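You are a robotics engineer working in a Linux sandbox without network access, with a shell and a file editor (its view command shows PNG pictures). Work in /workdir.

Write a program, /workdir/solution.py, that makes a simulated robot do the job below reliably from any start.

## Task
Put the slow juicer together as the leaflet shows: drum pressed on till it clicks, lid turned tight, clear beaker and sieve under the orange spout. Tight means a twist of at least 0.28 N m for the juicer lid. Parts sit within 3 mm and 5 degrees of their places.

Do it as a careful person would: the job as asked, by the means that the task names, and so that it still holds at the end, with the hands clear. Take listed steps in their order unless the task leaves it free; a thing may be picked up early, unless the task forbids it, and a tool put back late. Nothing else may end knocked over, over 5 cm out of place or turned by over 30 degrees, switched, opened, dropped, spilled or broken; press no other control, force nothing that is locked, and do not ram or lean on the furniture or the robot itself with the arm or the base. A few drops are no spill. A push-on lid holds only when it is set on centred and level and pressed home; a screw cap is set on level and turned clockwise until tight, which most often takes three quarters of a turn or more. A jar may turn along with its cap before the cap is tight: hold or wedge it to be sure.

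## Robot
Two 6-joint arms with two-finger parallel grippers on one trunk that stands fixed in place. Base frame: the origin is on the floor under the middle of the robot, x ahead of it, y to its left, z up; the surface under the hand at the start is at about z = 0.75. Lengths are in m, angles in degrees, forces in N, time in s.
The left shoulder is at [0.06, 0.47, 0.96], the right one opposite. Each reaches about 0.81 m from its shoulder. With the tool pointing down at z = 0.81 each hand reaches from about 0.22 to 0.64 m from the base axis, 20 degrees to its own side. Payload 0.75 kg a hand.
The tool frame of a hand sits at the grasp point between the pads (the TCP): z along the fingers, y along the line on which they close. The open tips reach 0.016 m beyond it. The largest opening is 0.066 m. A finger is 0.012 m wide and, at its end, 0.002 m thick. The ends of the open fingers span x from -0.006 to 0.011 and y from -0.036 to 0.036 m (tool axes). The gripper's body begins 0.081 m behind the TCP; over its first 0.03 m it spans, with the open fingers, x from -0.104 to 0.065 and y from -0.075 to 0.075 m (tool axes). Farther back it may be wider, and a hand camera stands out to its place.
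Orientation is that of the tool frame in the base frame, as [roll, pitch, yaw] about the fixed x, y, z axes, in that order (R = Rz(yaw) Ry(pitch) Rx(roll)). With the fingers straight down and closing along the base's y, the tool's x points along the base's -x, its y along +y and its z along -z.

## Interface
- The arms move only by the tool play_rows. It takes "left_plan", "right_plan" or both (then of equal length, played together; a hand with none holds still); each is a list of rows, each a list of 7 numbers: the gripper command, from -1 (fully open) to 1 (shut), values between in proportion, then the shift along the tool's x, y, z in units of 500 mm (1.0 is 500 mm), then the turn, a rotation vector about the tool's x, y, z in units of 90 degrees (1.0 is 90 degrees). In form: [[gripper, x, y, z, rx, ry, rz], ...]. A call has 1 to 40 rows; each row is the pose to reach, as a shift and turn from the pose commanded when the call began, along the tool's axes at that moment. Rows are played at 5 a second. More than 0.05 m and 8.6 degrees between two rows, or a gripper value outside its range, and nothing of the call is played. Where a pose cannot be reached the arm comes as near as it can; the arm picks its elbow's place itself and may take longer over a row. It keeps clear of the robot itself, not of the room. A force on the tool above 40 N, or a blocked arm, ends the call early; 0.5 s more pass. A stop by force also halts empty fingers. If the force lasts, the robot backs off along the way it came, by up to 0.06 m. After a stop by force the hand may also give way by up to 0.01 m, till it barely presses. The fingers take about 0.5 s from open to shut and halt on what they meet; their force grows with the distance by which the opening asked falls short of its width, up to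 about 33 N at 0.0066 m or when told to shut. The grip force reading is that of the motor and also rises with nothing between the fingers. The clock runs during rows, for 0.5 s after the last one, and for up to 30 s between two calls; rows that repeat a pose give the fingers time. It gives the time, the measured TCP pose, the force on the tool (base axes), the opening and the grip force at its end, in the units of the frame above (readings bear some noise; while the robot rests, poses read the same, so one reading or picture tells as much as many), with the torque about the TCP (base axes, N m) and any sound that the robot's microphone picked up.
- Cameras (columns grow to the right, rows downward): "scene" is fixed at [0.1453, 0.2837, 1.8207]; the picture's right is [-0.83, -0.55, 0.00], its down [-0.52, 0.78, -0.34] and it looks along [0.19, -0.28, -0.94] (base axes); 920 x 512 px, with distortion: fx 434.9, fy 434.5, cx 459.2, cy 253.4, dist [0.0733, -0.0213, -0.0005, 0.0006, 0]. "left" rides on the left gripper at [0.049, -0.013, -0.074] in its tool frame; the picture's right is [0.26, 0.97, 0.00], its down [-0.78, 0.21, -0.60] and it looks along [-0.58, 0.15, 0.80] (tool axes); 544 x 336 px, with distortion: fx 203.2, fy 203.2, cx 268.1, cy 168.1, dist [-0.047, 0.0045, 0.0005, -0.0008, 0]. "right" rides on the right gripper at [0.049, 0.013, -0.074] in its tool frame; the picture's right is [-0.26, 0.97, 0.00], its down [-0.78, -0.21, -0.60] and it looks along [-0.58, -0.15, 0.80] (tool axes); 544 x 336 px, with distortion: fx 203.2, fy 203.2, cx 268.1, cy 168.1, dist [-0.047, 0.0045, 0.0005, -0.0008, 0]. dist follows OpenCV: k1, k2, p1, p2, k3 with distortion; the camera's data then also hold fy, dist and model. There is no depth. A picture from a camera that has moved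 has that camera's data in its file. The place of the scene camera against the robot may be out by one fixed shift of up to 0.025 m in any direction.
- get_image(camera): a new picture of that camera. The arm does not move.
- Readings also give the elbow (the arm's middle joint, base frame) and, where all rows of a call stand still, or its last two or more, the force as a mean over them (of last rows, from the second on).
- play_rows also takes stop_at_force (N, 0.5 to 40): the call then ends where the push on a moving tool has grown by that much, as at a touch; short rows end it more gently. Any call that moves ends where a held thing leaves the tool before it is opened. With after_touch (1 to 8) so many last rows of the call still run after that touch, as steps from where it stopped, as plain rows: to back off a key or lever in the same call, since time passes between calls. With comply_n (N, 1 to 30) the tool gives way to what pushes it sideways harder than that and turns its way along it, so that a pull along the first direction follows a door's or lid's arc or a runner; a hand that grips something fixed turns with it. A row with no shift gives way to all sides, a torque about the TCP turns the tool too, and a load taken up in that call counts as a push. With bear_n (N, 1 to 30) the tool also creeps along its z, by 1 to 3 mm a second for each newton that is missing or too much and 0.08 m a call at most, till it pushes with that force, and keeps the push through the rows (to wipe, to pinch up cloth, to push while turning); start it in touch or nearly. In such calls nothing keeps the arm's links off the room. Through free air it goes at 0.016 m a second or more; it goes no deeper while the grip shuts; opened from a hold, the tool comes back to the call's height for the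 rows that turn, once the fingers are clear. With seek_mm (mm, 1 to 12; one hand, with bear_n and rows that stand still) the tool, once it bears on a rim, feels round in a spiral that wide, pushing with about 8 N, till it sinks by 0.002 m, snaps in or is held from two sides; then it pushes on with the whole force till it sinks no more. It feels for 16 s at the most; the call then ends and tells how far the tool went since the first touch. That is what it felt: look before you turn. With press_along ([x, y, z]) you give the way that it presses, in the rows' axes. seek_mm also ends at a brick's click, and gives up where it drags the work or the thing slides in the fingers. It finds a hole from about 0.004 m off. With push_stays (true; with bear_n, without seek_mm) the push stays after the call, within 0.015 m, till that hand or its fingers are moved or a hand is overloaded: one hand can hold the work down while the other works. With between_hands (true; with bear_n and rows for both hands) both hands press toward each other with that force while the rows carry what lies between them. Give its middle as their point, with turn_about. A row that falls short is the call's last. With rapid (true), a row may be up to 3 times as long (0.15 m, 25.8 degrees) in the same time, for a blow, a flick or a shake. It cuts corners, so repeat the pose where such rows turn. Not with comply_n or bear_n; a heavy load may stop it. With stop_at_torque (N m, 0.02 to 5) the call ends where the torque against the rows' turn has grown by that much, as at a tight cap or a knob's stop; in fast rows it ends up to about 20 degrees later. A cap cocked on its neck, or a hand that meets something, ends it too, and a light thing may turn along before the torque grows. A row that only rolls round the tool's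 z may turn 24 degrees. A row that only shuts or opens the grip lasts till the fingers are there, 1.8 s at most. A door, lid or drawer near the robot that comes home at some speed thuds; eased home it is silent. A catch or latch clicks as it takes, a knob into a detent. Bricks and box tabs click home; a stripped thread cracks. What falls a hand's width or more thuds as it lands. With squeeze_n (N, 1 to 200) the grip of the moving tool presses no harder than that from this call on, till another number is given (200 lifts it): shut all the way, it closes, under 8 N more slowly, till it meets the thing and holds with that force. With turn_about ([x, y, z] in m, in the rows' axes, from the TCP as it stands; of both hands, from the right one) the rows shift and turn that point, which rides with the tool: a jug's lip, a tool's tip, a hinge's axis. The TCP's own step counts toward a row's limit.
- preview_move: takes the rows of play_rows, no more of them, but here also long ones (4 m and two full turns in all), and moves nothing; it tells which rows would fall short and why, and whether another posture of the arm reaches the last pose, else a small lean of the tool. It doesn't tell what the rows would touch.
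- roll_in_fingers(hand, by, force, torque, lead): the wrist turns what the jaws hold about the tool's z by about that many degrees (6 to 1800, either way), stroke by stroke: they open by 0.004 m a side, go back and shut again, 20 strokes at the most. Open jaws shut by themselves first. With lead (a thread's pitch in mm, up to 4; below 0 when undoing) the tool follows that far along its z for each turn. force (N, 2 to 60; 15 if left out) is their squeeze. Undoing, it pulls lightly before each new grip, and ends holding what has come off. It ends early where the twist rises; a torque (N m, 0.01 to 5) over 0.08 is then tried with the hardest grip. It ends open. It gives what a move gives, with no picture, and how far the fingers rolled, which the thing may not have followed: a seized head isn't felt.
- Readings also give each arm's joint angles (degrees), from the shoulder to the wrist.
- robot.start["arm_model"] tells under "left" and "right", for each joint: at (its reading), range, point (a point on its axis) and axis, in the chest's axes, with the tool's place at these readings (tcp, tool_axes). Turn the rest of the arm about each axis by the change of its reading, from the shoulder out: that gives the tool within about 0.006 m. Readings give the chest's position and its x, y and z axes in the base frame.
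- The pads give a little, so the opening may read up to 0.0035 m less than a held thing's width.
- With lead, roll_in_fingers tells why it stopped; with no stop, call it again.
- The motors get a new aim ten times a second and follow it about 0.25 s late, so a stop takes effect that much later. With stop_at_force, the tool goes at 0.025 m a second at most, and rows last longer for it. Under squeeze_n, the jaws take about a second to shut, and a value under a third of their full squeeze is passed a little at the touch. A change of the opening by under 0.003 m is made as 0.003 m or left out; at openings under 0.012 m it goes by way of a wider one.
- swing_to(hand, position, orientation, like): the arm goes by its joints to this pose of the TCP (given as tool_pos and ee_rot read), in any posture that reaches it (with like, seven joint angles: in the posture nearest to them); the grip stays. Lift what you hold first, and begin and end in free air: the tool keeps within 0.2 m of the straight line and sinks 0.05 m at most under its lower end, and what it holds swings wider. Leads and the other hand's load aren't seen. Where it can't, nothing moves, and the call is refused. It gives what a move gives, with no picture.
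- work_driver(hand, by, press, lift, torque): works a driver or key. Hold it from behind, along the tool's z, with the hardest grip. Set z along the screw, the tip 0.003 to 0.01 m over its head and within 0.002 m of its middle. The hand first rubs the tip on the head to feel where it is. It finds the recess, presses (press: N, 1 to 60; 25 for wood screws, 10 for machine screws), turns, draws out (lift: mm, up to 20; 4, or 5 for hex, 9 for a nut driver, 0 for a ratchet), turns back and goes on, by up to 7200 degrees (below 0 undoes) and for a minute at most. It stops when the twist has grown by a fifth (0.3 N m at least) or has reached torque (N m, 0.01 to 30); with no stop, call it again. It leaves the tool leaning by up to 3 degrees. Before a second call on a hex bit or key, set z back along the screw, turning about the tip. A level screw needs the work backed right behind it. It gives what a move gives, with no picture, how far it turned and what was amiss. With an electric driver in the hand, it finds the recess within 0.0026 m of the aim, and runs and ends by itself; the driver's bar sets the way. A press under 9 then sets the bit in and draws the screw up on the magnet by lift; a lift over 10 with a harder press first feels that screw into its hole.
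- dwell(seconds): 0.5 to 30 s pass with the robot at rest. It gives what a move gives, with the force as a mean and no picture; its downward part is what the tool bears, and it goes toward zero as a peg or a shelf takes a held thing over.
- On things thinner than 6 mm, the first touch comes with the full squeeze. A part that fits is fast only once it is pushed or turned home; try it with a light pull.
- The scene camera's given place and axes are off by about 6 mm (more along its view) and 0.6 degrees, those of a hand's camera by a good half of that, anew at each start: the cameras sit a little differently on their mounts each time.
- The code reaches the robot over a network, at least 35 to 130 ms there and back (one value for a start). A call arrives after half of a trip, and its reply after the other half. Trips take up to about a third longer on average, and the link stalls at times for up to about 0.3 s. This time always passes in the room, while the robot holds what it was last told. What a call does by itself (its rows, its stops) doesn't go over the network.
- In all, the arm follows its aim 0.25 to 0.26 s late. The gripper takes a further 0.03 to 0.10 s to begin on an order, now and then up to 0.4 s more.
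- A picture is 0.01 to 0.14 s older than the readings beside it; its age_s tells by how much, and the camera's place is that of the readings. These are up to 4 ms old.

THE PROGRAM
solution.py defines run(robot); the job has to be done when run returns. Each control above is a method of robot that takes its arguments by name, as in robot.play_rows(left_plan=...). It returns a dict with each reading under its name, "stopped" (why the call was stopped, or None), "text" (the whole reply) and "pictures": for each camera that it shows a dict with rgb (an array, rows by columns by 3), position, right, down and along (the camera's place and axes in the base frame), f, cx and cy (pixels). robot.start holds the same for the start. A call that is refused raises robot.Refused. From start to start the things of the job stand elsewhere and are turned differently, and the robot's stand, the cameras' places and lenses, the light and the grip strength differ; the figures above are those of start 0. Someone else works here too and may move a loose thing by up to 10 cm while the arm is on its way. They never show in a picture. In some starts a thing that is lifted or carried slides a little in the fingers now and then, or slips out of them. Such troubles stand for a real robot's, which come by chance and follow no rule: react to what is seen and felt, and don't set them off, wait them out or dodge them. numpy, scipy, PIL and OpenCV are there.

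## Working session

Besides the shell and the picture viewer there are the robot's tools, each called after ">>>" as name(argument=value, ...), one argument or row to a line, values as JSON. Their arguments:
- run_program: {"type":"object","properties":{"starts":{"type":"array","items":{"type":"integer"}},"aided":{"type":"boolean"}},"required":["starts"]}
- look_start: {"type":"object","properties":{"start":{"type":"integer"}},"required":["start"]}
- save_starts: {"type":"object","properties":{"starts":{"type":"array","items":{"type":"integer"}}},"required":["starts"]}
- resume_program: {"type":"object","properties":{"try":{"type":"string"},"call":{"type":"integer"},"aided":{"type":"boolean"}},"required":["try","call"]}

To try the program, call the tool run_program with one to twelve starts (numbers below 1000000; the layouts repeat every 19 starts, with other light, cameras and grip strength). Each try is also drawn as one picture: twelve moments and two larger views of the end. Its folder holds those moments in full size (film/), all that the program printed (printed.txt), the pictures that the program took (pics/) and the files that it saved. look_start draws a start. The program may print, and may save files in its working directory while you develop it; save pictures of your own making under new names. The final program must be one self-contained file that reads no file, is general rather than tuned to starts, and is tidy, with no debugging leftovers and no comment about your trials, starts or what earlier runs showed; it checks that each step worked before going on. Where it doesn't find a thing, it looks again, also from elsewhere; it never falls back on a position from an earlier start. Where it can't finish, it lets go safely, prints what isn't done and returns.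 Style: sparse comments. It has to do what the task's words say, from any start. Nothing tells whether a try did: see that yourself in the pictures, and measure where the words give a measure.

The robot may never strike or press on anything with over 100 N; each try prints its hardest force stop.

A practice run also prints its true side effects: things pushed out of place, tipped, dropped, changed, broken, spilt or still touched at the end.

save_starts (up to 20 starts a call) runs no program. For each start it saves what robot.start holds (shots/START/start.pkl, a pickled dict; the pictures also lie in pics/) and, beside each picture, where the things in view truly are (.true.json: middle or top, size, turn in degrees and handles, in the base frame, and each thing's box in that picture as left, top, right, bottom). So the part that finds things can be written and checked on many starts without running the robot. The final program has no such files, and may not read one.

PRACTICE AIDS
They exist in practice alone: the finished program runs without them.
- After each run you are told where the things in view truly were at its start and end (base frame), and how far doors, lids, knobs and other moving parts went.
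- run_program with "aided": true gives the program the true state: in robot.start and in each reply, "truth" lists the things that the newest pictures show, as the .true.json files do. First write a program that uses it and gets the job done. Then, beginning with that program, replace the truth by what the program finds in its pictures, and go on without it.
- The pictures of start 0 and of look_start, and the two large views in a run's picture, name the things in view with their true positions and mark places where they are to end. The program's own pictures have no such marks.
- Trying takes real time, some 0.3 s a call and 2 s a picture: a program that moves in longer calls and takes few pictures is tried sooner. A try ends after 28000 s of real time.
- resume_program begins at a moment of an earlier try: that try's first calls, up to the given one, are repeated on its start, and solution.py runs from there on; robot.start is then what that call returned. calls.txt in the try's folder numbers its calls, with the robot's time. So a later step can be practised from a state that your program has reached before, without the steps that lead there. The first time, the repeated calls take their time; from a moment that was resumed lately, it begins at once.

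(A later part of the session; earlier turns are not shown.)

```bash
cd /workdir; awk '/before auger/{f=1} f' runs/054_start105/log.txt | cut -c1-200 | head -90
```

```text
[294] == [294] before auger  cpu 108
[294]   choose auger left [inf, 20.0, 0.0, -130.0, -130.0]
[294]   choose auger right [3.7, 20.0, 0.0, 30.0, 50.0]
[295]      move r 12 by [-8.5, -236.6, -65.3] miss [-1.1, 0.8, -0.7] F [-0.3, 0.1, -0.3] w 66.0 
[296]    fit auger 0.76 d2.0
[296]    fit auger 0.76 d2.1
[296]    fit auger 0.76 d5.3
[297]      move r 5 by [19.0, 9.2, -50.2] miss [2.1, -1.0, -0.3] F [0.0, -0.7, -1.8] w 34.1 
[298]    fit auger 0.73 d1.3
[298]    fit auger 0.73 d1.3
[298]    fit auger 0.73 d1.4
[299]      move r 1 by [-1.6, 1.3, -1.8] miss [-0.2, -2.1, -0.4] F [-2.8, -1.4, -1.4] w 34.1 
[300]      move r 1 by [0.2, 2.1, 0.4] miss [0.7, -0.6, 0.2] F [-0.7, -0.5, -1.4] w 34.1 
[301]      move r 4 by [4.7, 3.7, -17.3] miss [-0.1, -0.3, 1.8] F [-1.0, 0.2, -0.3] w 34.1 
[302]   held 12.7
[303]      move r 5 by [-0.0, -0.0, 24.9] miss [0.8, 1.6, 0.2] F [1.7, 2.2, -1.0] w 12.7 
[304]    fit auger 0.70 d0.4
[304]    fit auger 0.70 d0.3
[304]    fit auger 0.68 d5.0
[304]     watch auger belief [-5.2, -209.7, -85.6] 1.7 true [-7.6, -211.4, -86.0] 1 yaw 1.0
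[305]    call 305 says stopped in row 6 (right hand): the held thing left the tool; the commanded pose is now the measured one | stopped in row 6 (right hand): the held thing left the tool; the comman
[305] Auger: it slipped out of the fingers.
[307]      move r 9 by [-9.1, -5.5, 57.8] miss [0.6, 0.7, -0.2] F [2.2, 2.0, 1.1] w 14.0 
[307]   recovered
[308]      move r 6 by [-19.3, 6.6, -16.5] miss [0.2, -0.3, -1.3] F [1.9, -0.7, -0.6] w 66.0 
[310]    fit right  0.70 d1.0
[311]      move r 6 by [-53.7, -59.3, -50.1] miss [0.6, -0.2, 1.7] F [3.3, 1.8, 0.7] w 66.0 
[312]    fit right  0.67 d0.2
[313]      move r 12 by [34.7, 38.8, -7.3] miss [-0.7, 0.9, -0.2] F [0.1, -0.2, -0.6] w 66.0 
[314]    fit right  0.55 d0.3
[314]   survey: missing [] auger 0.51 0.28 0.26
[314]   SOUGHT auger [433.1, -237.5, 754.0] 0 true ([0.43, -0.24, 0.788], [0.754, 0.823], -87.0, 0)
[314]   choose auger left [inf, 20.0, 0.0, -130.0, -130.0]
[314]   choose auger right [3.7, 20.0, 0.0, 30.0, 50.0]
[315]      move r 8 by [18.6, 16.3, -33.6] miss [0.5, -0.1, -0.2] F [1.8, 0.8, -0.6] w 66.0 
[316]    fit auger 0.78 d1.2
[316]    fit auger 0.78 d1.1
[316]    fit auger 0.78 d2.8
[317]      move r 5 by [16.1, 8.4, -50.3] miss [-1.1, -0.5, 1.1] F [-2.1, -1.1, -0.5] w 34.1 
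[318]    fit auger 0.75 d0.5
[318]    fit auger 0.75 d0.3
[318]    fit auger 0.76 d0.5
[319]      move r 2 by [2.3, 1.1, -3.5] miss [0.5, 0.8, -0.8] F [1.1, 0.4, -0.6] w 34.1 
[320]      move r 4 by [4.9, 2.4, -16.3] miss [-0.4, -1.0, -0.1] F [-0.5, -0.9, -1.1] w 34.1 
[321]      move r 1 by [0.4, 1.0, 0.1] miss [-0.2, -0.9, -0.1] F [-0.6, -0.8, -1.4] w 34.1 
[322]   held 12.7
[323]      move r 6 by [-0.0, -0.0, 24.9] miss [0.6, 0.4, -0.8] F [3.4, 1.2, -1.6] w 12.7 
[324]    fit auger 0.71 d0.8
[324]    fit auger 0.72 d0.8
[324]    fit auger 0.69 d4.4
[324]     watch auger belief [-4.3, -196.2, -86.6] 2.1 true [-6.1, -197.3, -87.0] 1 yaw 4.0
[325]    call 325 says stopped in row 7 (right hand): the held thing left the tool; the commanded pose is now the measured one | stopped in row 7 (right hand): the held thing left the tool; the comman
[325] Auger: it slipped out of the fingers.
[326]    call 326 says None | heard: thud, thud
[327]      move r 9 by [-8.6, -4.9, 58.2] miss [0.1, 1.1, -1.5] F [1.3, 0.9, 0.5] w 14.0 
[327]   recovered
[328]      move r 6 by [-19.3, 5.5, -21.0] miss [0.1, 1.0, -1.2] F [4.4, 3.2, 0.6] w 65.9 
[330]    fit right  0.72 d0.9
[331]      move r 6 by [-53.7, -62.5, -50.4] miss [1.1, -0.6, 0.4] F [4.5, 1.5, 0.5] w 65.9 
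[332]    fit right  0.68 d0.2
[333]      move r 12 by [35.5, 40.5, -5.7] miss [-1.3, -0.7, -0.8] F [-1.7, -1.1, -2.6] w 65.9 
[334]    fit right  0.67 d0.2
[334]   survey: missing ['auger'] auger 0.19 0.17 0.17
[335]      move r 15 by [-134.9, -221.9, 167.4] miss [1.3, 2.6, -0.2] F [1.7, 1.5, 2.0] w 65.9 
[336]      move l 14 by [187.9, -305.9, -104.1] miss [-0.5, -0.4, -0.8] F [-5.6, 3.4, -2.4] w 65.9 
[337]    fit left t 0.74 d1.1
[338]      move l 6 by [-54.3, 64.2, -49.7] miss [2.7, -0.1, 0.5] F [2.5, -1.2, -0.2] w 65.9 
[339]    fit left t 0.76 d1.0
[340]      move l 12 by [38.7, -32.8, -7.3] miss [1.1, 0.3, -0.6] F [1.3, -1.5, 0.3] w 65.9 
[341]    fit left t 0.74 d0.5
[341]   survey: missing ['auger'] auger 0.19 0.18 0.17
[342]      move l 12 by [14.5, 146.6, 58.3] miss [1.6, 0.6, -0.2] F [2.4, -0.5, -0.8] w 65.9 
[343]    fit left t 0.74 d0.8
[344]      move l 6 by [-57.1, 40.8, -50.6] miss [1.7, -0.8, 1.6] F [1.0, -0.3, 1.0] w 65.9 
[345]    fit left t 0.79 d0.5
[346]      move l 12 by [15.3, -17.4, -8.6] miss [-0.3, -0.1, -1.0] F [2.9, -1.4, 0.1] w 65.9 
[347]    fit left t 0.76 d0.5
[347]   survey: missing ['auger'] auger 0.17 0.17 0.16
[348]      move l 11 by [-151.8, 104.9, 162.4] miss [-1.9, -0.2, 0.4] F [-1.0, -1.7, -1.6] w 65.9 
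[349]      move r 9 by [203.5, 35.1, -109.7] miss [1.8, 2.2, -0.9] F [-1.0, -0.1, -1.1] w 65.9 
[350]    fit right  0.67 d0.5
[351]      move r 6 by [-53.1, -34.6, -51.0] miss [0.6, 0.1, -0.6] F [4.0, 0.2, 0.2] w 65.9 
[352]    fit right  0.63 d0.8
[353]      move r 13 by [2.7, 26.8, -4.5] miss [-1.9, -0.6, -1.0] F [-0.7, -0.3, -1.0] w 65.9 
[354]    fit right  0.70 d0.3
[354]   survey: missing [] auger 0.28 0.27 0.21
[354]   SOUGHT auger [660.0, -594.3, 766.0] 80 true ([0.621, -0.443, 0.022], [-0.011, 0.054], 54.0, 82)
[354]   choose auger left [inf, 60.0, 0.0, 0.0, 0.0]
[354]   choose auger right [inf, 60.0, 0.0, 0.0, 0.0]
[354] Auger: it is out of reach.
```

```bash
cd /workdir && ls && wc -l src/*.py && cp -r src src_v054
```

```text
pics
runs
shots
solution.py
src
src_v018
src_v021
src_v037
src_v038
src_v040
src_v045
start0
tools
view
   87 src/10_geometry.py
  106 src/20_shape.py
   53 src/25_parts.py
   71 src/30_view.py
  140 src/40_belief.py
  251 src/50_arm.py
   32 src/60_room.py
   84 src/70_search.py
  108 src/75_things.py
  646 src/80_job.py
 1578 total
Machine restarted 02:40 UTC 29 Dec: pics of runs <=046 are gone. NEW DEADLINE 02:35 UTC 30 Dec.
tools/rp.py replays production pictures; sub() needs the .py suffix.
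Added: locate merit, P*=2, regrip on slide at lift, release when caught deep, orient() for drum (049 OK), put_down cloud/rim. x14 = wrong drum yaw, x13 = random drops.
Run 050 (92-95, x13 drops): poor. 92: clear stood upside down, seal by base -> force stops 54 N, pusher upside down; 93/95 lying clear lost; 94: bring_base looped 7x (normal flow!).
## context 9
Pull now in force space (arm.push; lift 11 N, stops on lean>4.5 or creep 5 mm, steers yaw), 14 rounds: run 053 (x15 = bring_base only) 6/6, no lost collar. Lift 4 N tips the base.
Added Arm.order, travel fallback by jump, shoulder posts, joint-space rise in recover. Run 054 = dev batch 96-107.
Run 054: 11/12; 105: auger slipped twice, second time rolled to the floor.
```

```bash
cd /workdir && cat src/80_job.py
```

```text
# ---------------------------------------------------------------- the job

class Job:
    # Doubts about a part: it is where it was; it has shifted; it has tipped.
    STANDING = spread(.5, .3, .2, 1), spread(7, .3, .2, 8), spread(5, 5, 9, 4)
    HELD = spread(.4, .4, .5, .5), spread(3, 3, 5, 4), spread(5, 9, 10, 6)
    SEATED = spread(.3, .3, .3, .3), spread(3, 5, 5, 4), spread(5, 12, 12, 8)

    def __init__(self, robot):
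        self.robot, self.belief = robot, Belief()
        self.arms = [Arm(robot, self.belief, name) for name in ('left', 'right')]
        self.trays, self.base, self.parts = juicer(self.belief)
        self.drum, self.seal, self.auger, self.lid = (self.parts[k] for k in (3, 4, 7, 8))
        self.things = [*self.trays, self.base, *self.parts]
        self.turned = 0

    # ---- moving

    def other(self, arm):
        return self.arms[arm is self.arms[0]]

    def nearer(self, point):
        return min(self.arms, key=lambda arm: norm(arm.shoulder - point))

    def posts(self, *without):
        """What stands about, with the table, the shoulders and the clutter behind the trays."""
        posts = [t.posts() for t in self.things if t.T is not None and t not in without]
        posts += [[(*arm.shoulder[:2], .07, arm.shoulder[2] + .05)] for arm in self.arms]
        for x, y, _ in (tray.place for tray in self.trays if tray.T is not None):
            posts += [[(x + .18, y + dy, .06, TABLE + .11), (x + .24, y + dy, .06, TABLE + .27)] for dy in (-.16, -.08, 0, .08, .16)]
        return np.vstack([*posts, [(0, 0, 9, TABLE - 5 * MM)]])

    def cloud(self, arm):
        points = hand_cloud(arm.width)
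        return np.vstack([points, apply(arm.load.T, arm.load.cloud())]) if arm.load else points

    def travel(self, arm, goal):
        """Goes to the goal, over whatever stands in the way."""
        start, cloud, posts = arm.pose, self.cloud(arm), self.posts(arm.load)
        end, routes = arm.angles(goal), []
        if end is None:
            raise Trouble(f'the {arm.name} arm cannot reach')
        for height in min(start[2, 3], goal[2, 3]) + np.arange(0, .31, .025):
            tops = [arm.within_reach(shifted(T, max(height - T[2, 3], 0) * UP)) for T in (start, goal)]
            corners = [arm.joints.q, arm.angles(tops[0], arm.joints.q), arm.angles(tops[1], end), end]
            if any(q is None for q in corners):
                continue
            room = min(gaps(apply(arm.pose_at(q), cloud), posts).min() for q in np.linspace(*corners[1:3], 20))
            routes.append((room, corners))
            if room > .025:
                break
        if not routes:
            raise Trouble(f'the {arm.name} arm finds no way')
        corners, path = max(routes, key=first)[1], []
        for a, b, pace in zip(corners, corners[1:], (.018, .028, .018)):
            d = gap(chain(a)[0], chain(b)[0])
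            if norm(b - a) > .05:
                path += list(np.linspace(a, b, int(max(norm(d[:3]), norm(d[3:]) * .3) / pace) + 2)[1:])
        if path and not arm.follow(path) and (arm.blocked or not all(map(arm.jump, corners[1:]))):
            raise Trouble(f'the {arm.name} arm was held up')
        if not arm.synced:
            arm.jump(end)

    def vantage(self, arm, point, distance, slope, swing=0):
        """A pose from which the hand's camera sees the point just under the fingertips."""
        options, cloud, posts = [], hand_cloud(OPEN), self.posts()
        for more in range(0, 40, 5):
            for farther in np.arange(0, .13, .03):
                for aside in range(-60, 61, 15):
                    R = pointing(arm.heading(point) + swing + aside, slope + more - 23)
                    ray = R @ [-np.sin(17 * DEG), arm.side * .06, np.cos(17 * DEG)]
                    T = pose(point - ray * (distance + farther) - R @ arm.camera.T[:3, 3], R)
                    options.append(((more / 15) ** 2 + (farther / .05) ** 2 + (aside / 30) ** 2, T))
        best = np.inf, None
        for cost, T in sorted(options, key=first):
            if cost < best[0]:
                cost += strain(arm.angles(T)) + 20 * crowding(apply(T, cloud), posts, .035)
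                best = min(best, (cost, T), key=first)
        if best[1] is None:
            raise Trouble(f'the {arm.name} arm finds no place to look from')
        return best[1]

    def park(self, arm):
        if norm(arm.rest() - arm.joints.q) > 5:
            self.travel(arm, arm.pose_at(arm.rest()))

    def use(self, arm):
        self.park(self.other(arm))
        return arm

    # ---- seeing

    def assembly(self):
        return [self.base, *(part for part in self.parts if part.fitted)]

    def see(self, arm, thing, doubts, least, amid=False, margin=.05):
        """Fits the thing under each doubt about its pose in turn, keeps the best fit, and tells whether the share
        least of its edges was found. With amid, the assembly is fitted along with it and has to show."""
        assembly = self.assembly() if amid else []
        things = [thing, *(other for other in assembly if other is not thing)]
        view, start, trials = arm.look(), self.belief.state(), []
        for k, doubt in enumerate(doubts):
            self.belief.restore(start)
            self.belief.loosen(thing, doubt)
            shares = self.belief.fit(view, arm.camera, things)
            trials.append((shares[0] - margin * k, dict(zip(things, shares)), self.belief.state()))
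        merit, shares, state = max(trials, key=first)
        astray = amid and max(map(shares.get, assembly)) < (.26 if thing is self.lid else .4)
        self.belief.restore(state if merit > least and not astray else start)
        if astray:
            raise Astray
        return merit > least

    def chart(self, arm):
        view = arm.look()
        self.belief.fit(view, arm.camera, arm.fingers, .3)
        return Chart(view, [(finger.shape, finger.world()) for finger in arm.fingers])

    def locate(self, thing):
        """Finds a tray or the base on its stretch of the table, looking from one place after the other."""
        y = dict(zip((*self.trays, self.base), (.33, -.33, 0)))[thing]
        places, turns = grid((.2, y - .25), (.75, y + .25), TABLE, 4 * MM), [turn('z', a) for a in range(-45, 46, 3)]
        things, slope = (self.assembly(), 45) if thing is self.base else ([thing], 15)
        for x, aside, steeper in ((.45, -.01, 0), (.52, .07, 10), (.37, -.08, 5), (.45, .01, 15)):
            point = np.array([x, y + aside, TABLE])
            arm = min(self.arms, key=lambda arm: (bool(arm.load), norm(arm.shoulder - point)))
            self.use(arm).opening = OPEN
            self.travel(arm, self.vantage(arm, point, .45, slope + steeper))
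            chart = self.chart(arm)
            trials = [(thing.plain, self.belief.state())]
            for _, T in candidates([chart], thing, places, turns, 3):
                self.belief.put(thing, T, spread(25, .5, .1, 5))
                share = self.belief.fit(chart.view, arm.camera, things)[0]
                trials.append((share - 2 * norm(thing.place - T[:3, 3]), self.belief.state()))
                self.belief.restore(trials[0][1])
            merit, state = max(trials, key=first)
            self.belief.restore(state)
            if merit > thing.plain:
                return
        raise Trouble(f'the {thing.name} was not found')

    def floor(self, places):
        """The places, each at the height of what bears it."""
        places = places * [1, 1, 0] + TABLE * UP
        for thing, size, height in ((self.trays[0], TRAY_FLOOR, 4), (self.trays[1], TRAY_FLOOR, 4), (self.base, (.06, .135), 12)):
            places[(abs(apply(inv(thing.world()), places)[:, :2]) < size).all(1), 2] += height * MM
        return places

    def survey(self, arm, middle, size):
        """Looks for the missing parts about a point, from three sides. Gives (score, part, pose, against what)."""
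        mark, charts = min((*self.trays, self.base), key=lambda thing: norm(thing.place - middle)), []
        self.use(arm).opening = OPEN
        for aside, distance, slope, swing in ((0, .31, 15, 0), (.05, .27, 35, 15), (-.05, .27, 40, -35)):
            self.travel(arm, self.vantage(arm, middle + [-.02, arm.side * aside, .02], distance, slope, arm.side * swing))
            chart = self.chart(arm)
            self.belief.fit(chart.view, arm.camera, [mark], .22)
            charts.append((chart, inv(mark.world()) @ chart.view.T))
        for chart, T in charts:
            chart.view.T = mark.world() @ T
        places, found = self.floor(grid(middle[:2] - size, middle[:2] + size, 0)), []
        for part in self.missing():
            for turns, height in part.postures():
                found += [(score, part, inv(mark.world()) @ T, mark)
                          for score, T in candidates([chart for chart, _ in charts], part, places + height * UP, turns)]
        return found

    def adopt(self, found):
        """Takes the best sighting of each missing part; where something else is thought to stand, only a clear one."""
        for score, part, T, mark in sorted(found, key=first, reverse=True):
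            taken = np.vstack([t.posts()[0] for t in (self.base, *self.parts) if t.T is not None])
            middle = part.height / 2 * UP
            room = norm(taken[:, :2] - apply(mark.world() @ T, middle)[:2], axis=1) - taken[:, 2]
            if part.T is None and score > (.27 if room.min() > 0 else .4):
                part.pivot = pose(middle, T[:3, :3].T)
                self.belief.put(part, T, spread(2.5, .7, .3, 4), mark)
                self.belief.attach(part, None)

    def missing(self):
        return [part for part in self.parts if part.T is None]

    def find_all(self):
        for arm in self.arms:
            arm.jump(arm.rest())
        for thing in (*self.trays, self.base):
            self.locate(thing)
        self.adopt([item for arm, tray in zip(self.arms, self.trays) for item in self.survey(arm, tray.place, (.115, .16))])

    def seek(self, part):
        """Looks for a part where it last was, then all about the trays and the base."""
        spots = [] if part.last is None else [np.array([*part.last[:2], TABLE])]
        spots += [thing.place + [0, dy, 0] for thing in (*self.trays, self.base) for dy in (-.09, .09)]
        for spot in spots:
            try:
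                self.adopt(self.survey(self.nearer(spot), spot, (.17, .17)))
            except Trouble as trouble:
                print(f'While looking for the {part.name}: {trouble}.')
            if part.T is not None:
                return
        raise Trouble('it was not found')

    def orient(self, part):
        """Looks across the spouts of a keyed part to tell how it is turned."""
        arm = self.use(self.nearer(part.place))
        arm.opening, swing = OPEN, (bearing(part.world()[:3, 0]) - arm.heading(part.place) + 90) % 180 - 90
        self.travel(arm, self.vantage(arm, part.place, .25, 25, swing))
        self.see(arm, part, self.STANDING, part.plain)
        turns = [part.world()[:3, :3] @ turn('z', angle) for angle in range(-40, 41)]
        for _, T in candidates([self.chart(arm)], part, part.place[None], turns, 1):
            part.T = T

    # ---- the base

    def view_base(self, arm):
        self.use(arm).opening = OPEN
        for slope, swing in ((45, 0), (55, -30)):
            self.travel(arm, self.vantage(arm, self.base.place + .06 * UP, .22, slope, arm.side * swing))
            if not self.see(arm, self.base, (spread(1, .1, .05, .5), spread(10, .1, .05, 6)), self.base.plain - .05, amid=True):
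                raise Astray

    def pull(self, arm, goal):
        """Pinches the front of the base's collar and slides the base toward the goal, lifting so that it stays flat.
        Stops short where it begins to tip or the fingers creep up."""
        base, options = self.base, []
        for swing in range(60, 91, 5):
            for tilt in range(30, 66, 5):
                R = pointing(bearing(base.world()[:3, 0]) - arm.side * swing, tilt)
                T = pose(.106 * UP - arm.side * .0457 * R[:, 1] - R @ PINCH, R)
                cost = sum(strain(arm.angles(shifted(T, p))) for p in (base.place + .02 * UP, goal))
                options.append((3 * cost + (90 - swing) / 25 + (tilt - 30) / 25, T))
        hold = min(options, key=first)[1]
        arm.opening = 24 * MM
        self.travel(arm, drawn_back(shifted(hold, base.place), .045))
        self.see(arm, base, (spread(.5, .1, .05, .3), spread(8, .1, .05, 5)), .4, amid=True)
        arm.glide(shifted(hold, base.place), pace=.006)
        arm.settle(shifted(hold, base.place), 1.5 * MM, 3)
        arm.grip(0, 5)
        self.belief.attach(base, arm.hand)
        base.pivot = pose(apply(inv(base.T), PINCH))
        start, seen, way = arm.pose, base.world(), goal - base.place
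        force, pinch = 9 * way / norm(way) + 11 * UP, pose(apply(start, PINCH))
        for share in (*np.linspace(0, 1, int(norm(way) / .022) + 2), 1):
            steer = turn('z', 1.5 * np.clip(bearing(self.trays[0].world()[:3, 0]) - bearing(seen[:3, 0]), -6, 6))
            target = pinch @ pose(share * way, steer) @ inv(pinch) @ start
            q = arm.angles(target, arm.joints.q)
            if q is None or not arm.push(force, q, 4) or arm.width < 2 * MM:
                break
            self.see(arm, base, [spread(.7, 1, 1, 1), spread(1, 1, 5, 2)], .3)
            seen, miss = base.world(), target[:3, 3] - arm.pose[:3, 3]
            if lean(seen) > 4.5 or miss[2] < -5 * MM:
                break
            force = np.clip(force + miss * [300, 300, 0] + max(lean(seen) - 1, 0) * UP, -28, (28, 28, 15))
        base.pivot, edge = np.eye(4), pose([-.059, 0, 0])
        self.belief.put(base, level(seen @ edge, TABLE) @ inv(edge), spread(5, .3, .1, 3))
        arm.glide(arm.pose, free=False)
        arm.grip(24 * MM)
        arm.glide(arm.within_reach(drawn_back(arm.pose, .05)))

    def bring_base(self):
        """Draws the base, while it is bare, forward between the trays, till both hands can work over it."""
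        for attempt in range(14):
            try:
                arm = self.nearer(self.base.place)
                self.view_base(arm)
                middle = np.mean([tray.place for tray in self.trays], axis=0)
                easy = arm.shoulder[0] + np.sqrt(max(.565 ** 2 - (abs(arm.shoulder[1]) + abs(middle[1])) ** 2, .25 ** 2))
                goal = np.array([max(middle[0] - .035, easy), middle[1], TABLE])
                if self.base.place[0] < goal[0] + .018 + .004 * attempt or self.parts[0].fitted:
                    return self.view_base(self.other(arm))
                self.pull(arm, goal)
            except Trouble as trouble:
                print(f'Base: {trouble}; looking again.')
                self.belief.P *= 2
                self.locate(self.base)
        raise Trouble('the base could not be brought within reach')

    # ---- holding

    def stance(self, arm, part, T, tilt, side, lift, headings, posts):
< truncated lines 281-328 >
...self.arms), key=first)
        if cost == np.inf:
            part.lose()
            raise Trouble('it is out of reach')
        part.heading = None if part.keyed else goal_heading

        def grasp(back=0.0):
            return drawn_back(part.grasp(part.world(), heading, tilt, side), back)

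        def approach(back):
            """Looks from there, and again for as long as the part is not where it was thought to be."""
            for _ in range(3):
                if norm(gap(arm.pose, grasp(back))[:3]) > 4 * MM:
                    arm.glide(grasp(back))
                before = part.place
                if not self.see(arm, part, self.STANDING, part.plain - lenience):
                    break
                if norm(part.place - before) < 5 * MM:
                    return
            part.lose()
            raise Trouble('it is not where it was')

        self.use(arm).opening = OPEN
        self.travel(arm, grasp(.075))
        approach(.075)
        arm.opening = part.opening
        clearance = (part.height - part.hold + 14 * MM) / np.cos(tilt * DEG)
        approach(clearance)
        arm.settle(grasp(clearance - 3 * MM), 1 * MM, 3)
        arm.glide(grasp(), pace=.005)
        arm.settle(grasp(), 1 * MM, 3)
        self.close(arm, part)
        arm.load, stood = part, part.world()
        self.belief.attach(part, arm.hand)
        part.pivot = pose(apply(inv(part.T), PINCH))
        arm.glide(arm.within_reach(shifted(arm.pose, .025 * UP)), pace=.005)
        self.belief.loosen(part, spread(.7, .7, 2, 3))
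        self.watch(arm, amid=False)
        if apply(inv(part.T), PINCH)[2] > part.hold + 2.7 * MM + lenience / 20:
            arm.glide(shifted(arm.pose, stood[:3, 3] - part.place), pace=.005, free=False)
            self.leave(arm, part)
            raise Trouble('it slid in the fingers and has been set back')
        return arm

    def watch(self, arm, amid=True):
        """Sees how the part lies in the fingers, and against the assembly."""
        if arm.load is self.seal:
            self.seal.shape = Squashed(SEAL, self.seal.T[1, :3], arm.width / (34 * MM))
        if not self.see(arm, arm.load, self.HELD, .3, amid):
            raise Trouble('it is not seen in the fingers')

    def put_down(self, arm):
        """Stands what the hand holds on a free spot of its tray."""
        part, tray = arm.load, self.trays[self.arms.index(arm)]
        self.see(arm, part, self.HELD, part.plain)
        cloud, posts, options = self.cloud(arm), self.posts(part), []
        for spot in apply(tray.world(), grid((-.06, -.1), (.061, .101), 4 * MM, .02)):
            for swing in range(-150, 151, 25):
                T = self.carrying(arm, pose(spot), arm.heading(spot) + swing)
                beyond = (abs(apply(inv(tray.world()) @ T @ part.T, part.cloud())[:, :2]) > TRAY_FLOOR).mean()
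                options.append((strain(arm.angles(T)) + 10 * crowding(apply(T, cloud), posts, .03) + 30 * beyond + abs(swing) / 100, T))
        T = min(options, key=first)[1]
        self.travel(arm, arm.within_reach(shifted(T, .03 * UP)))
        arm.glide(shifted(T, 3 * MM * UP), pace=.005, free=False)
        self.open(arm, part.opening)
        arm.glide(arm.within_reach(drawn_back(arm.pose, part.height - part.hold + .03)), pace=.006)
        part.lose()

    # ---- fitting

    def over_seat(self, arm, height):
        return self.carrying(arm, arm.load.goal(height), arm.load.heading)

    def deepest(self, arm):
        """How near to its seat a part that is held inside the drum comes before the fingers meet the rim."""
        cloud = hand_cloud(arm.load.width + 6 * MM)
        for height in np.arange(2, 40) * MM:
            points = apply(inv(self.drum.world()) @ self.over_seat(arm, height), cloud)
            if (norm(points[points[:, 2] < self.drum.height + 3 * MM, :2], axis=1) < 40.5 * MM).all():
                break
        return height

    def lower(self, arm, part):
        """Carries the part over its seat and brings it down; where it catches, it is lifted and aimed anew."""
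        self.belief.loosen(self.base, spread(.7, .05, .02, .4))
        self.travel(arm, arm.within_reach(drawn_back(self.over_seat(arm, part.entry + .012), .02)))
        self.watch(arm)
        end = self.deepest(arm) if part is self.seal else part.rest + part.drop
        start = max(part.gate, end) + 5 * MM
        if part.entry > start:
            arm.glide(self.over_seat(arm, part.entry + .008), pace=.006)
            self.watch(arm)
            arm.settle(self.over_seat(arm, part.entry + .004), 1.2 * MM, 3)
        for _ in range(4):
            self.descend(arm, start)
            self.watch(arm)
            arm.settle(self.over_seat(arm, start - 1 * MM), .7 * MM, 4)
            if not self.descend(arm, end):
                self.wiggle(arm)
                self.descend(arm, end)
            self.watch(arm)
            _, above, leaning = part.offset()
            if above < max(end, part.rest) + 3 * MM and leaning < 5:
                break
            start = max(above, end) + 6 * MM
        else:
            if above > min(part.gate + 3 * MM, part.entry - 4 * MM):
                raise Trouble('it catches on its way down')
            return
        if part.drop > 0:
            arm.settle(self.over_seat(arm, end), .9 * MM, 5)

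    def descend(self, arm, end):
        """Goes to a height over the seat in short steps, and tells whether the part got there."""
        part = arm.load
        start = part.offset()[1]
        for height in np.linspace(start, end, int(abs(start - end) / .007) + 2)[1:]:
            arm.glide(self.over_seat(arm, height), pace=.003, free=height > part.gate + 3 * MM)
            if part.offset()[1] > height + 4.5 * MM:
                break
        return part.offset()[1] < max(end, part.rest) + 2.5 * MM

    def wiggle(self, arm):
        """Bears lightly on whatever the part has caught on, while circling and twisting it."""
        part, path = arm.load, []
        height = part.offset()[1] - 3 * MM
        axis, hand = part.goal(height), self.over_seat(arm, height)
        for k in range(17):
            aside = turn('z', 45 * k)[:, 0] * min(1 + k / 5, 3, 16 - k) * MM
            path.append(axis @ pose(aside, turn('z', 0 if part.keyed else 7 * np.sin(k / 8 * np.pi))) @ inv(axis) @ hand)
        arm.glide(*path, pace=.006, free=False)

    def leave(self, arm, part):
        self.open(arm, part.width + (9 if part is self.seal else 14) * MM)
        part.lose()
        arm.glide(arm.within_reach(drawn_back(arm.pose, part.height - part.hold + .03)), pace=.006)
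        arm.grip(OPEN, 2)

    def seated(self, arm, part, swings, lenience):
        """Whether the part is seen to sit in its place: from where the hand is (None), or from these sides.
        If it does not, it is left where it was seen, or lost."""
        seen = None
        for swing in swings:
            if swing is not None:
                self.use(arm).opening = OPEN
                self.travel(arm, self.vantage(arm, apply(part.goal(), part.height / 2 * UP), .17, 35, arm.side * swing))
            self.belief.put(part, pose(part.seat + part.rest * UP), spread(1, .7, .7, 2), part.host)
            if self.see(arm, part, self.SEATED, part.plain - .04 - lenience, amid=True, margin=.1):
                if part.sits():
                    return True
                seen = part.T
            part.T = seen
        if seen is not None:
            self.belief.attach(part, None)
        return False

    def press(self, part, opening, contact, forces=()):
        """Comes down on the top of a part in its seat, with the fingers' point that lies contact beyond the TCP,
        and pushes with one force after the other till it clicks."""
        arm = self.use(self.nearer(self.base.place))

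        def at(height, tilt):
            R = pointing(arm.heading(self.base.place), tilt)
            return pose(part.goal(part.height + height)[:3, 3] - R @ [PINCH[0], 0, contact], R)

        tilt = min(range(5, 26, 5), key=lambda t: strain(arm.angles(at(.03, t))) + t / 40)
        arm.opening = opening
        self.travel(arm, arm.within_reach(at(.055, tilt)))
        self.see(arm, self.base, [spread(.5, .05, .02, .3)], .3, amid=True)
        arm.settle(at(.026, tilt), 1.2 * MM)
        arm.glide(at(0, tilt), pace=.003, free=False)
        q = arm.joints.q
        for force in forces:
            if self.clicked() or not arm.push(-force * UP, q) or arm.force[2] > 37:
                break
        arm.glide(at(.02, tilt), arm.within_reach(at(.05, tilt)), pace=.006, free=False)

    def clicked(self):
        return any(arm.snaps for arm in self.arms)

    def click(self):
        """Wedges the open fingers into the drum's mouth and pushes it home."""
        self.press(self.drum, OPEN, 0, range(15, 71, 5))
        if not self.clicked():
            raise Trouble('it did not click')

    def screw(self):
        """Turns the lid clockwise, stroke by stroke, till the twist is well over what is asked."""
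        lid, options = self.lid, []
        for arm in self.arms:
            for tilt in range(35, 56, 5):
                headings = [h for h in arm.heading(lid.place) + np.arange(-45, 46, 5)
                            if strain(arm.angles(lid.grasp(lid.goal(), h, tilt, 0))) < 1]
                options.append((len(headings) - tilt / 5 - 30 * norm(arm.pose[:3, 3] - lid.place), arm, tilt, headings))
        _, arm, tilt, headings = max(options, key=first)
        if len(headings) < 4:
            raise Trouble('it is out of reach')
        self.use(arm).opening = OPEN
        self.travel(arm, arm.within_reach(drawn_back(lid.grasp(lid.world(), headings[-1], tilt, 0), .05)))
        while self.turned < 720:
            self.see(arm, lid, [spread(.3, 1, .3, .3)], .3, amid=True)
            arm.glide(lid.grasp(lid.world(), headings[-1], tilt, 0), pace=.006)
            arm.settle(lid.grasp(lid.world(), headings[-1], tilt, 0), 1 * MM, 3)
            self.close(arm, lid)
            start = arm.pose
            twist = self.stroke(arm, headings[-1] - headings[0])
            if twist and self.turned < 45:
                arm.glide(start, pace=.004, free=False)
                arm.load, lid.fitted, self.turned = lid, False, 0
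                self.belief.attach(lid, arm.hand)
                raise Trouble('it jams')
            arm.glide(arm.pose, free=False)
            self.open(arm, OPEN)
            if twist:
                arm.glide(arm.within_reach(drawn_back(arm.pose, .05)), pace=.006)
                self.belief.put(lid, pose(lid.seat), spread(.4, .7, .4, 1), lid.host)
                return print(f'The lid is tight: {twist:.2f} N m after {self.turned:.0f} degrees.')
            arm.glide(*(lid.grasp(lid.world(), h, tilt, 0) for h in headings[::2]), pace=.02)
        raise Trouble('it does not come tight')

    def stroke(self, arm, span):
        """Turns the gripped lid by up to span, in smaller steps as it stiffens; gives the twist if it came tight."""
        axis, twists, angle = pose(self.lid.place), [0, 0], 0
        hold = inv(axis) @ arm.pose
        while angle < span - 2:
            pace = min(7.5 if twists[-1] < .24 else 3.5, span - angle)
            axis[2, 3] = arm.pose[2, 3] - hold[2, 3] - 2 * MM
            path = [arm.angles(axis @ pose(R=turn('z', -angle - share * pace)) @ hold, arm.joints.q) for share in (.4, .8, 1, 1, 1)]
            if any(q is None for q in path):
                break
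            way = np.sign(path[-1] - path[0]) * (abs(path[-1] - path[0]) > pace / 40)
            if not arm.play([q + arm.lag.lead(q, way) for q in path]):
                raise Trouble('the turn was cut short')
            angle, self.turned = angle + pace, self.turned + pace
            twists.append((arm.torque + np.cross(arm.pose[:3, 3] - axis[:3, 3], arm.force))[2])
            if twists[-1] > .7 or min(twists[-3:]) > .52:
                return twists[-1]
        return None

    # ---- the whole

    def set_in(self, part, lenience):
        if part.by_seat():
            if part is self.seal:
                self.press(part, 23 * MM, PINCH[2])
            if self.seated(self.nearer(self.base.place), part, (0, -40), lenience):
                return
        if part.T is None:
            self.seek(part)
        if fallen(part.world()):
            self.put_down(self.fetch(part, lenience))
            raise Trouble('it lay on its side and has been stood up')
        if part.keyed and part.last is not None:
            self.orient(part)
        arm = self.fetch(part, lenience)
        self.lower(arm, part)
        self.leave(arm, part)
        if not self.seated(arm, part, (None, -40), lenience):
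            raise Trouble('it does not sit in its place')

    def recover(self, trouble):
        """Frees the hands after a trouble, and finds the base anew if it has been moved."""
        for arm in self.arms:
            if not arm.load and arm.opening < OPEN:
                self.open(arm, arm.width + 14 * MM)
            q = arm.angles(arm.within_reach(shifted(drawn_back(arm.pose, 0 if arm.load else .03), .03 * UP)), arm.joints.q)
            if arm.pose[2, 3] < 1.05 and q is not None:
                arm.follow(np.linspace(arm.joints.q, q, 10)[1:])
        if isinstance(trouble, Astray):
            self.locate(self.base)
        for arm in self.arms:
            if arm.load:
                self.put_down(self.use(arm))
        if isinstance(trouble, Astray):
            self.bring_base()

    def mount(self, part):
        trouble = None
        for attempt in range(8):
            try:
                if trouble:
                    self.recover(trouble)
                if not part.fitted:
                    self.set_in(part, .02 * attempt)
                    part.fitted = True
                if part is self.drum:
                    self.click()
                if part is self.lid:
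                    self.screw()
                return
            except Trouble as error:
                trouble = error
                print(f'{part.name.capitalize()}: {trouble}.')
        part.fitted = False
        raise Trouble(f'the {part.name} could not be fitted')

    def work(self):
        self.find_all()
        self.bring_base()
        for part in self.parts:
            self.mount(part)

    def withdraw(self):
        """Puts down what is held and takes the hands clear."""
        for action, argument in ((self.recover, None), *((self.park, arm) for arm in self.arms)):
            try:
                action(argument)
            except Exception as trouble:
                print(f'While withdrawing: {trouble}.')


def run(robot):
    job = Job(robot)
    try:
        job.work()
        print('The juicer is put together.')
    except Exception as trouble:
        print(f'Stopped: {trouble}. Not fitted: ' + ', '.join(part.name for part in job.parts if not part.fitted) + '.')
    job.withdraw()
```

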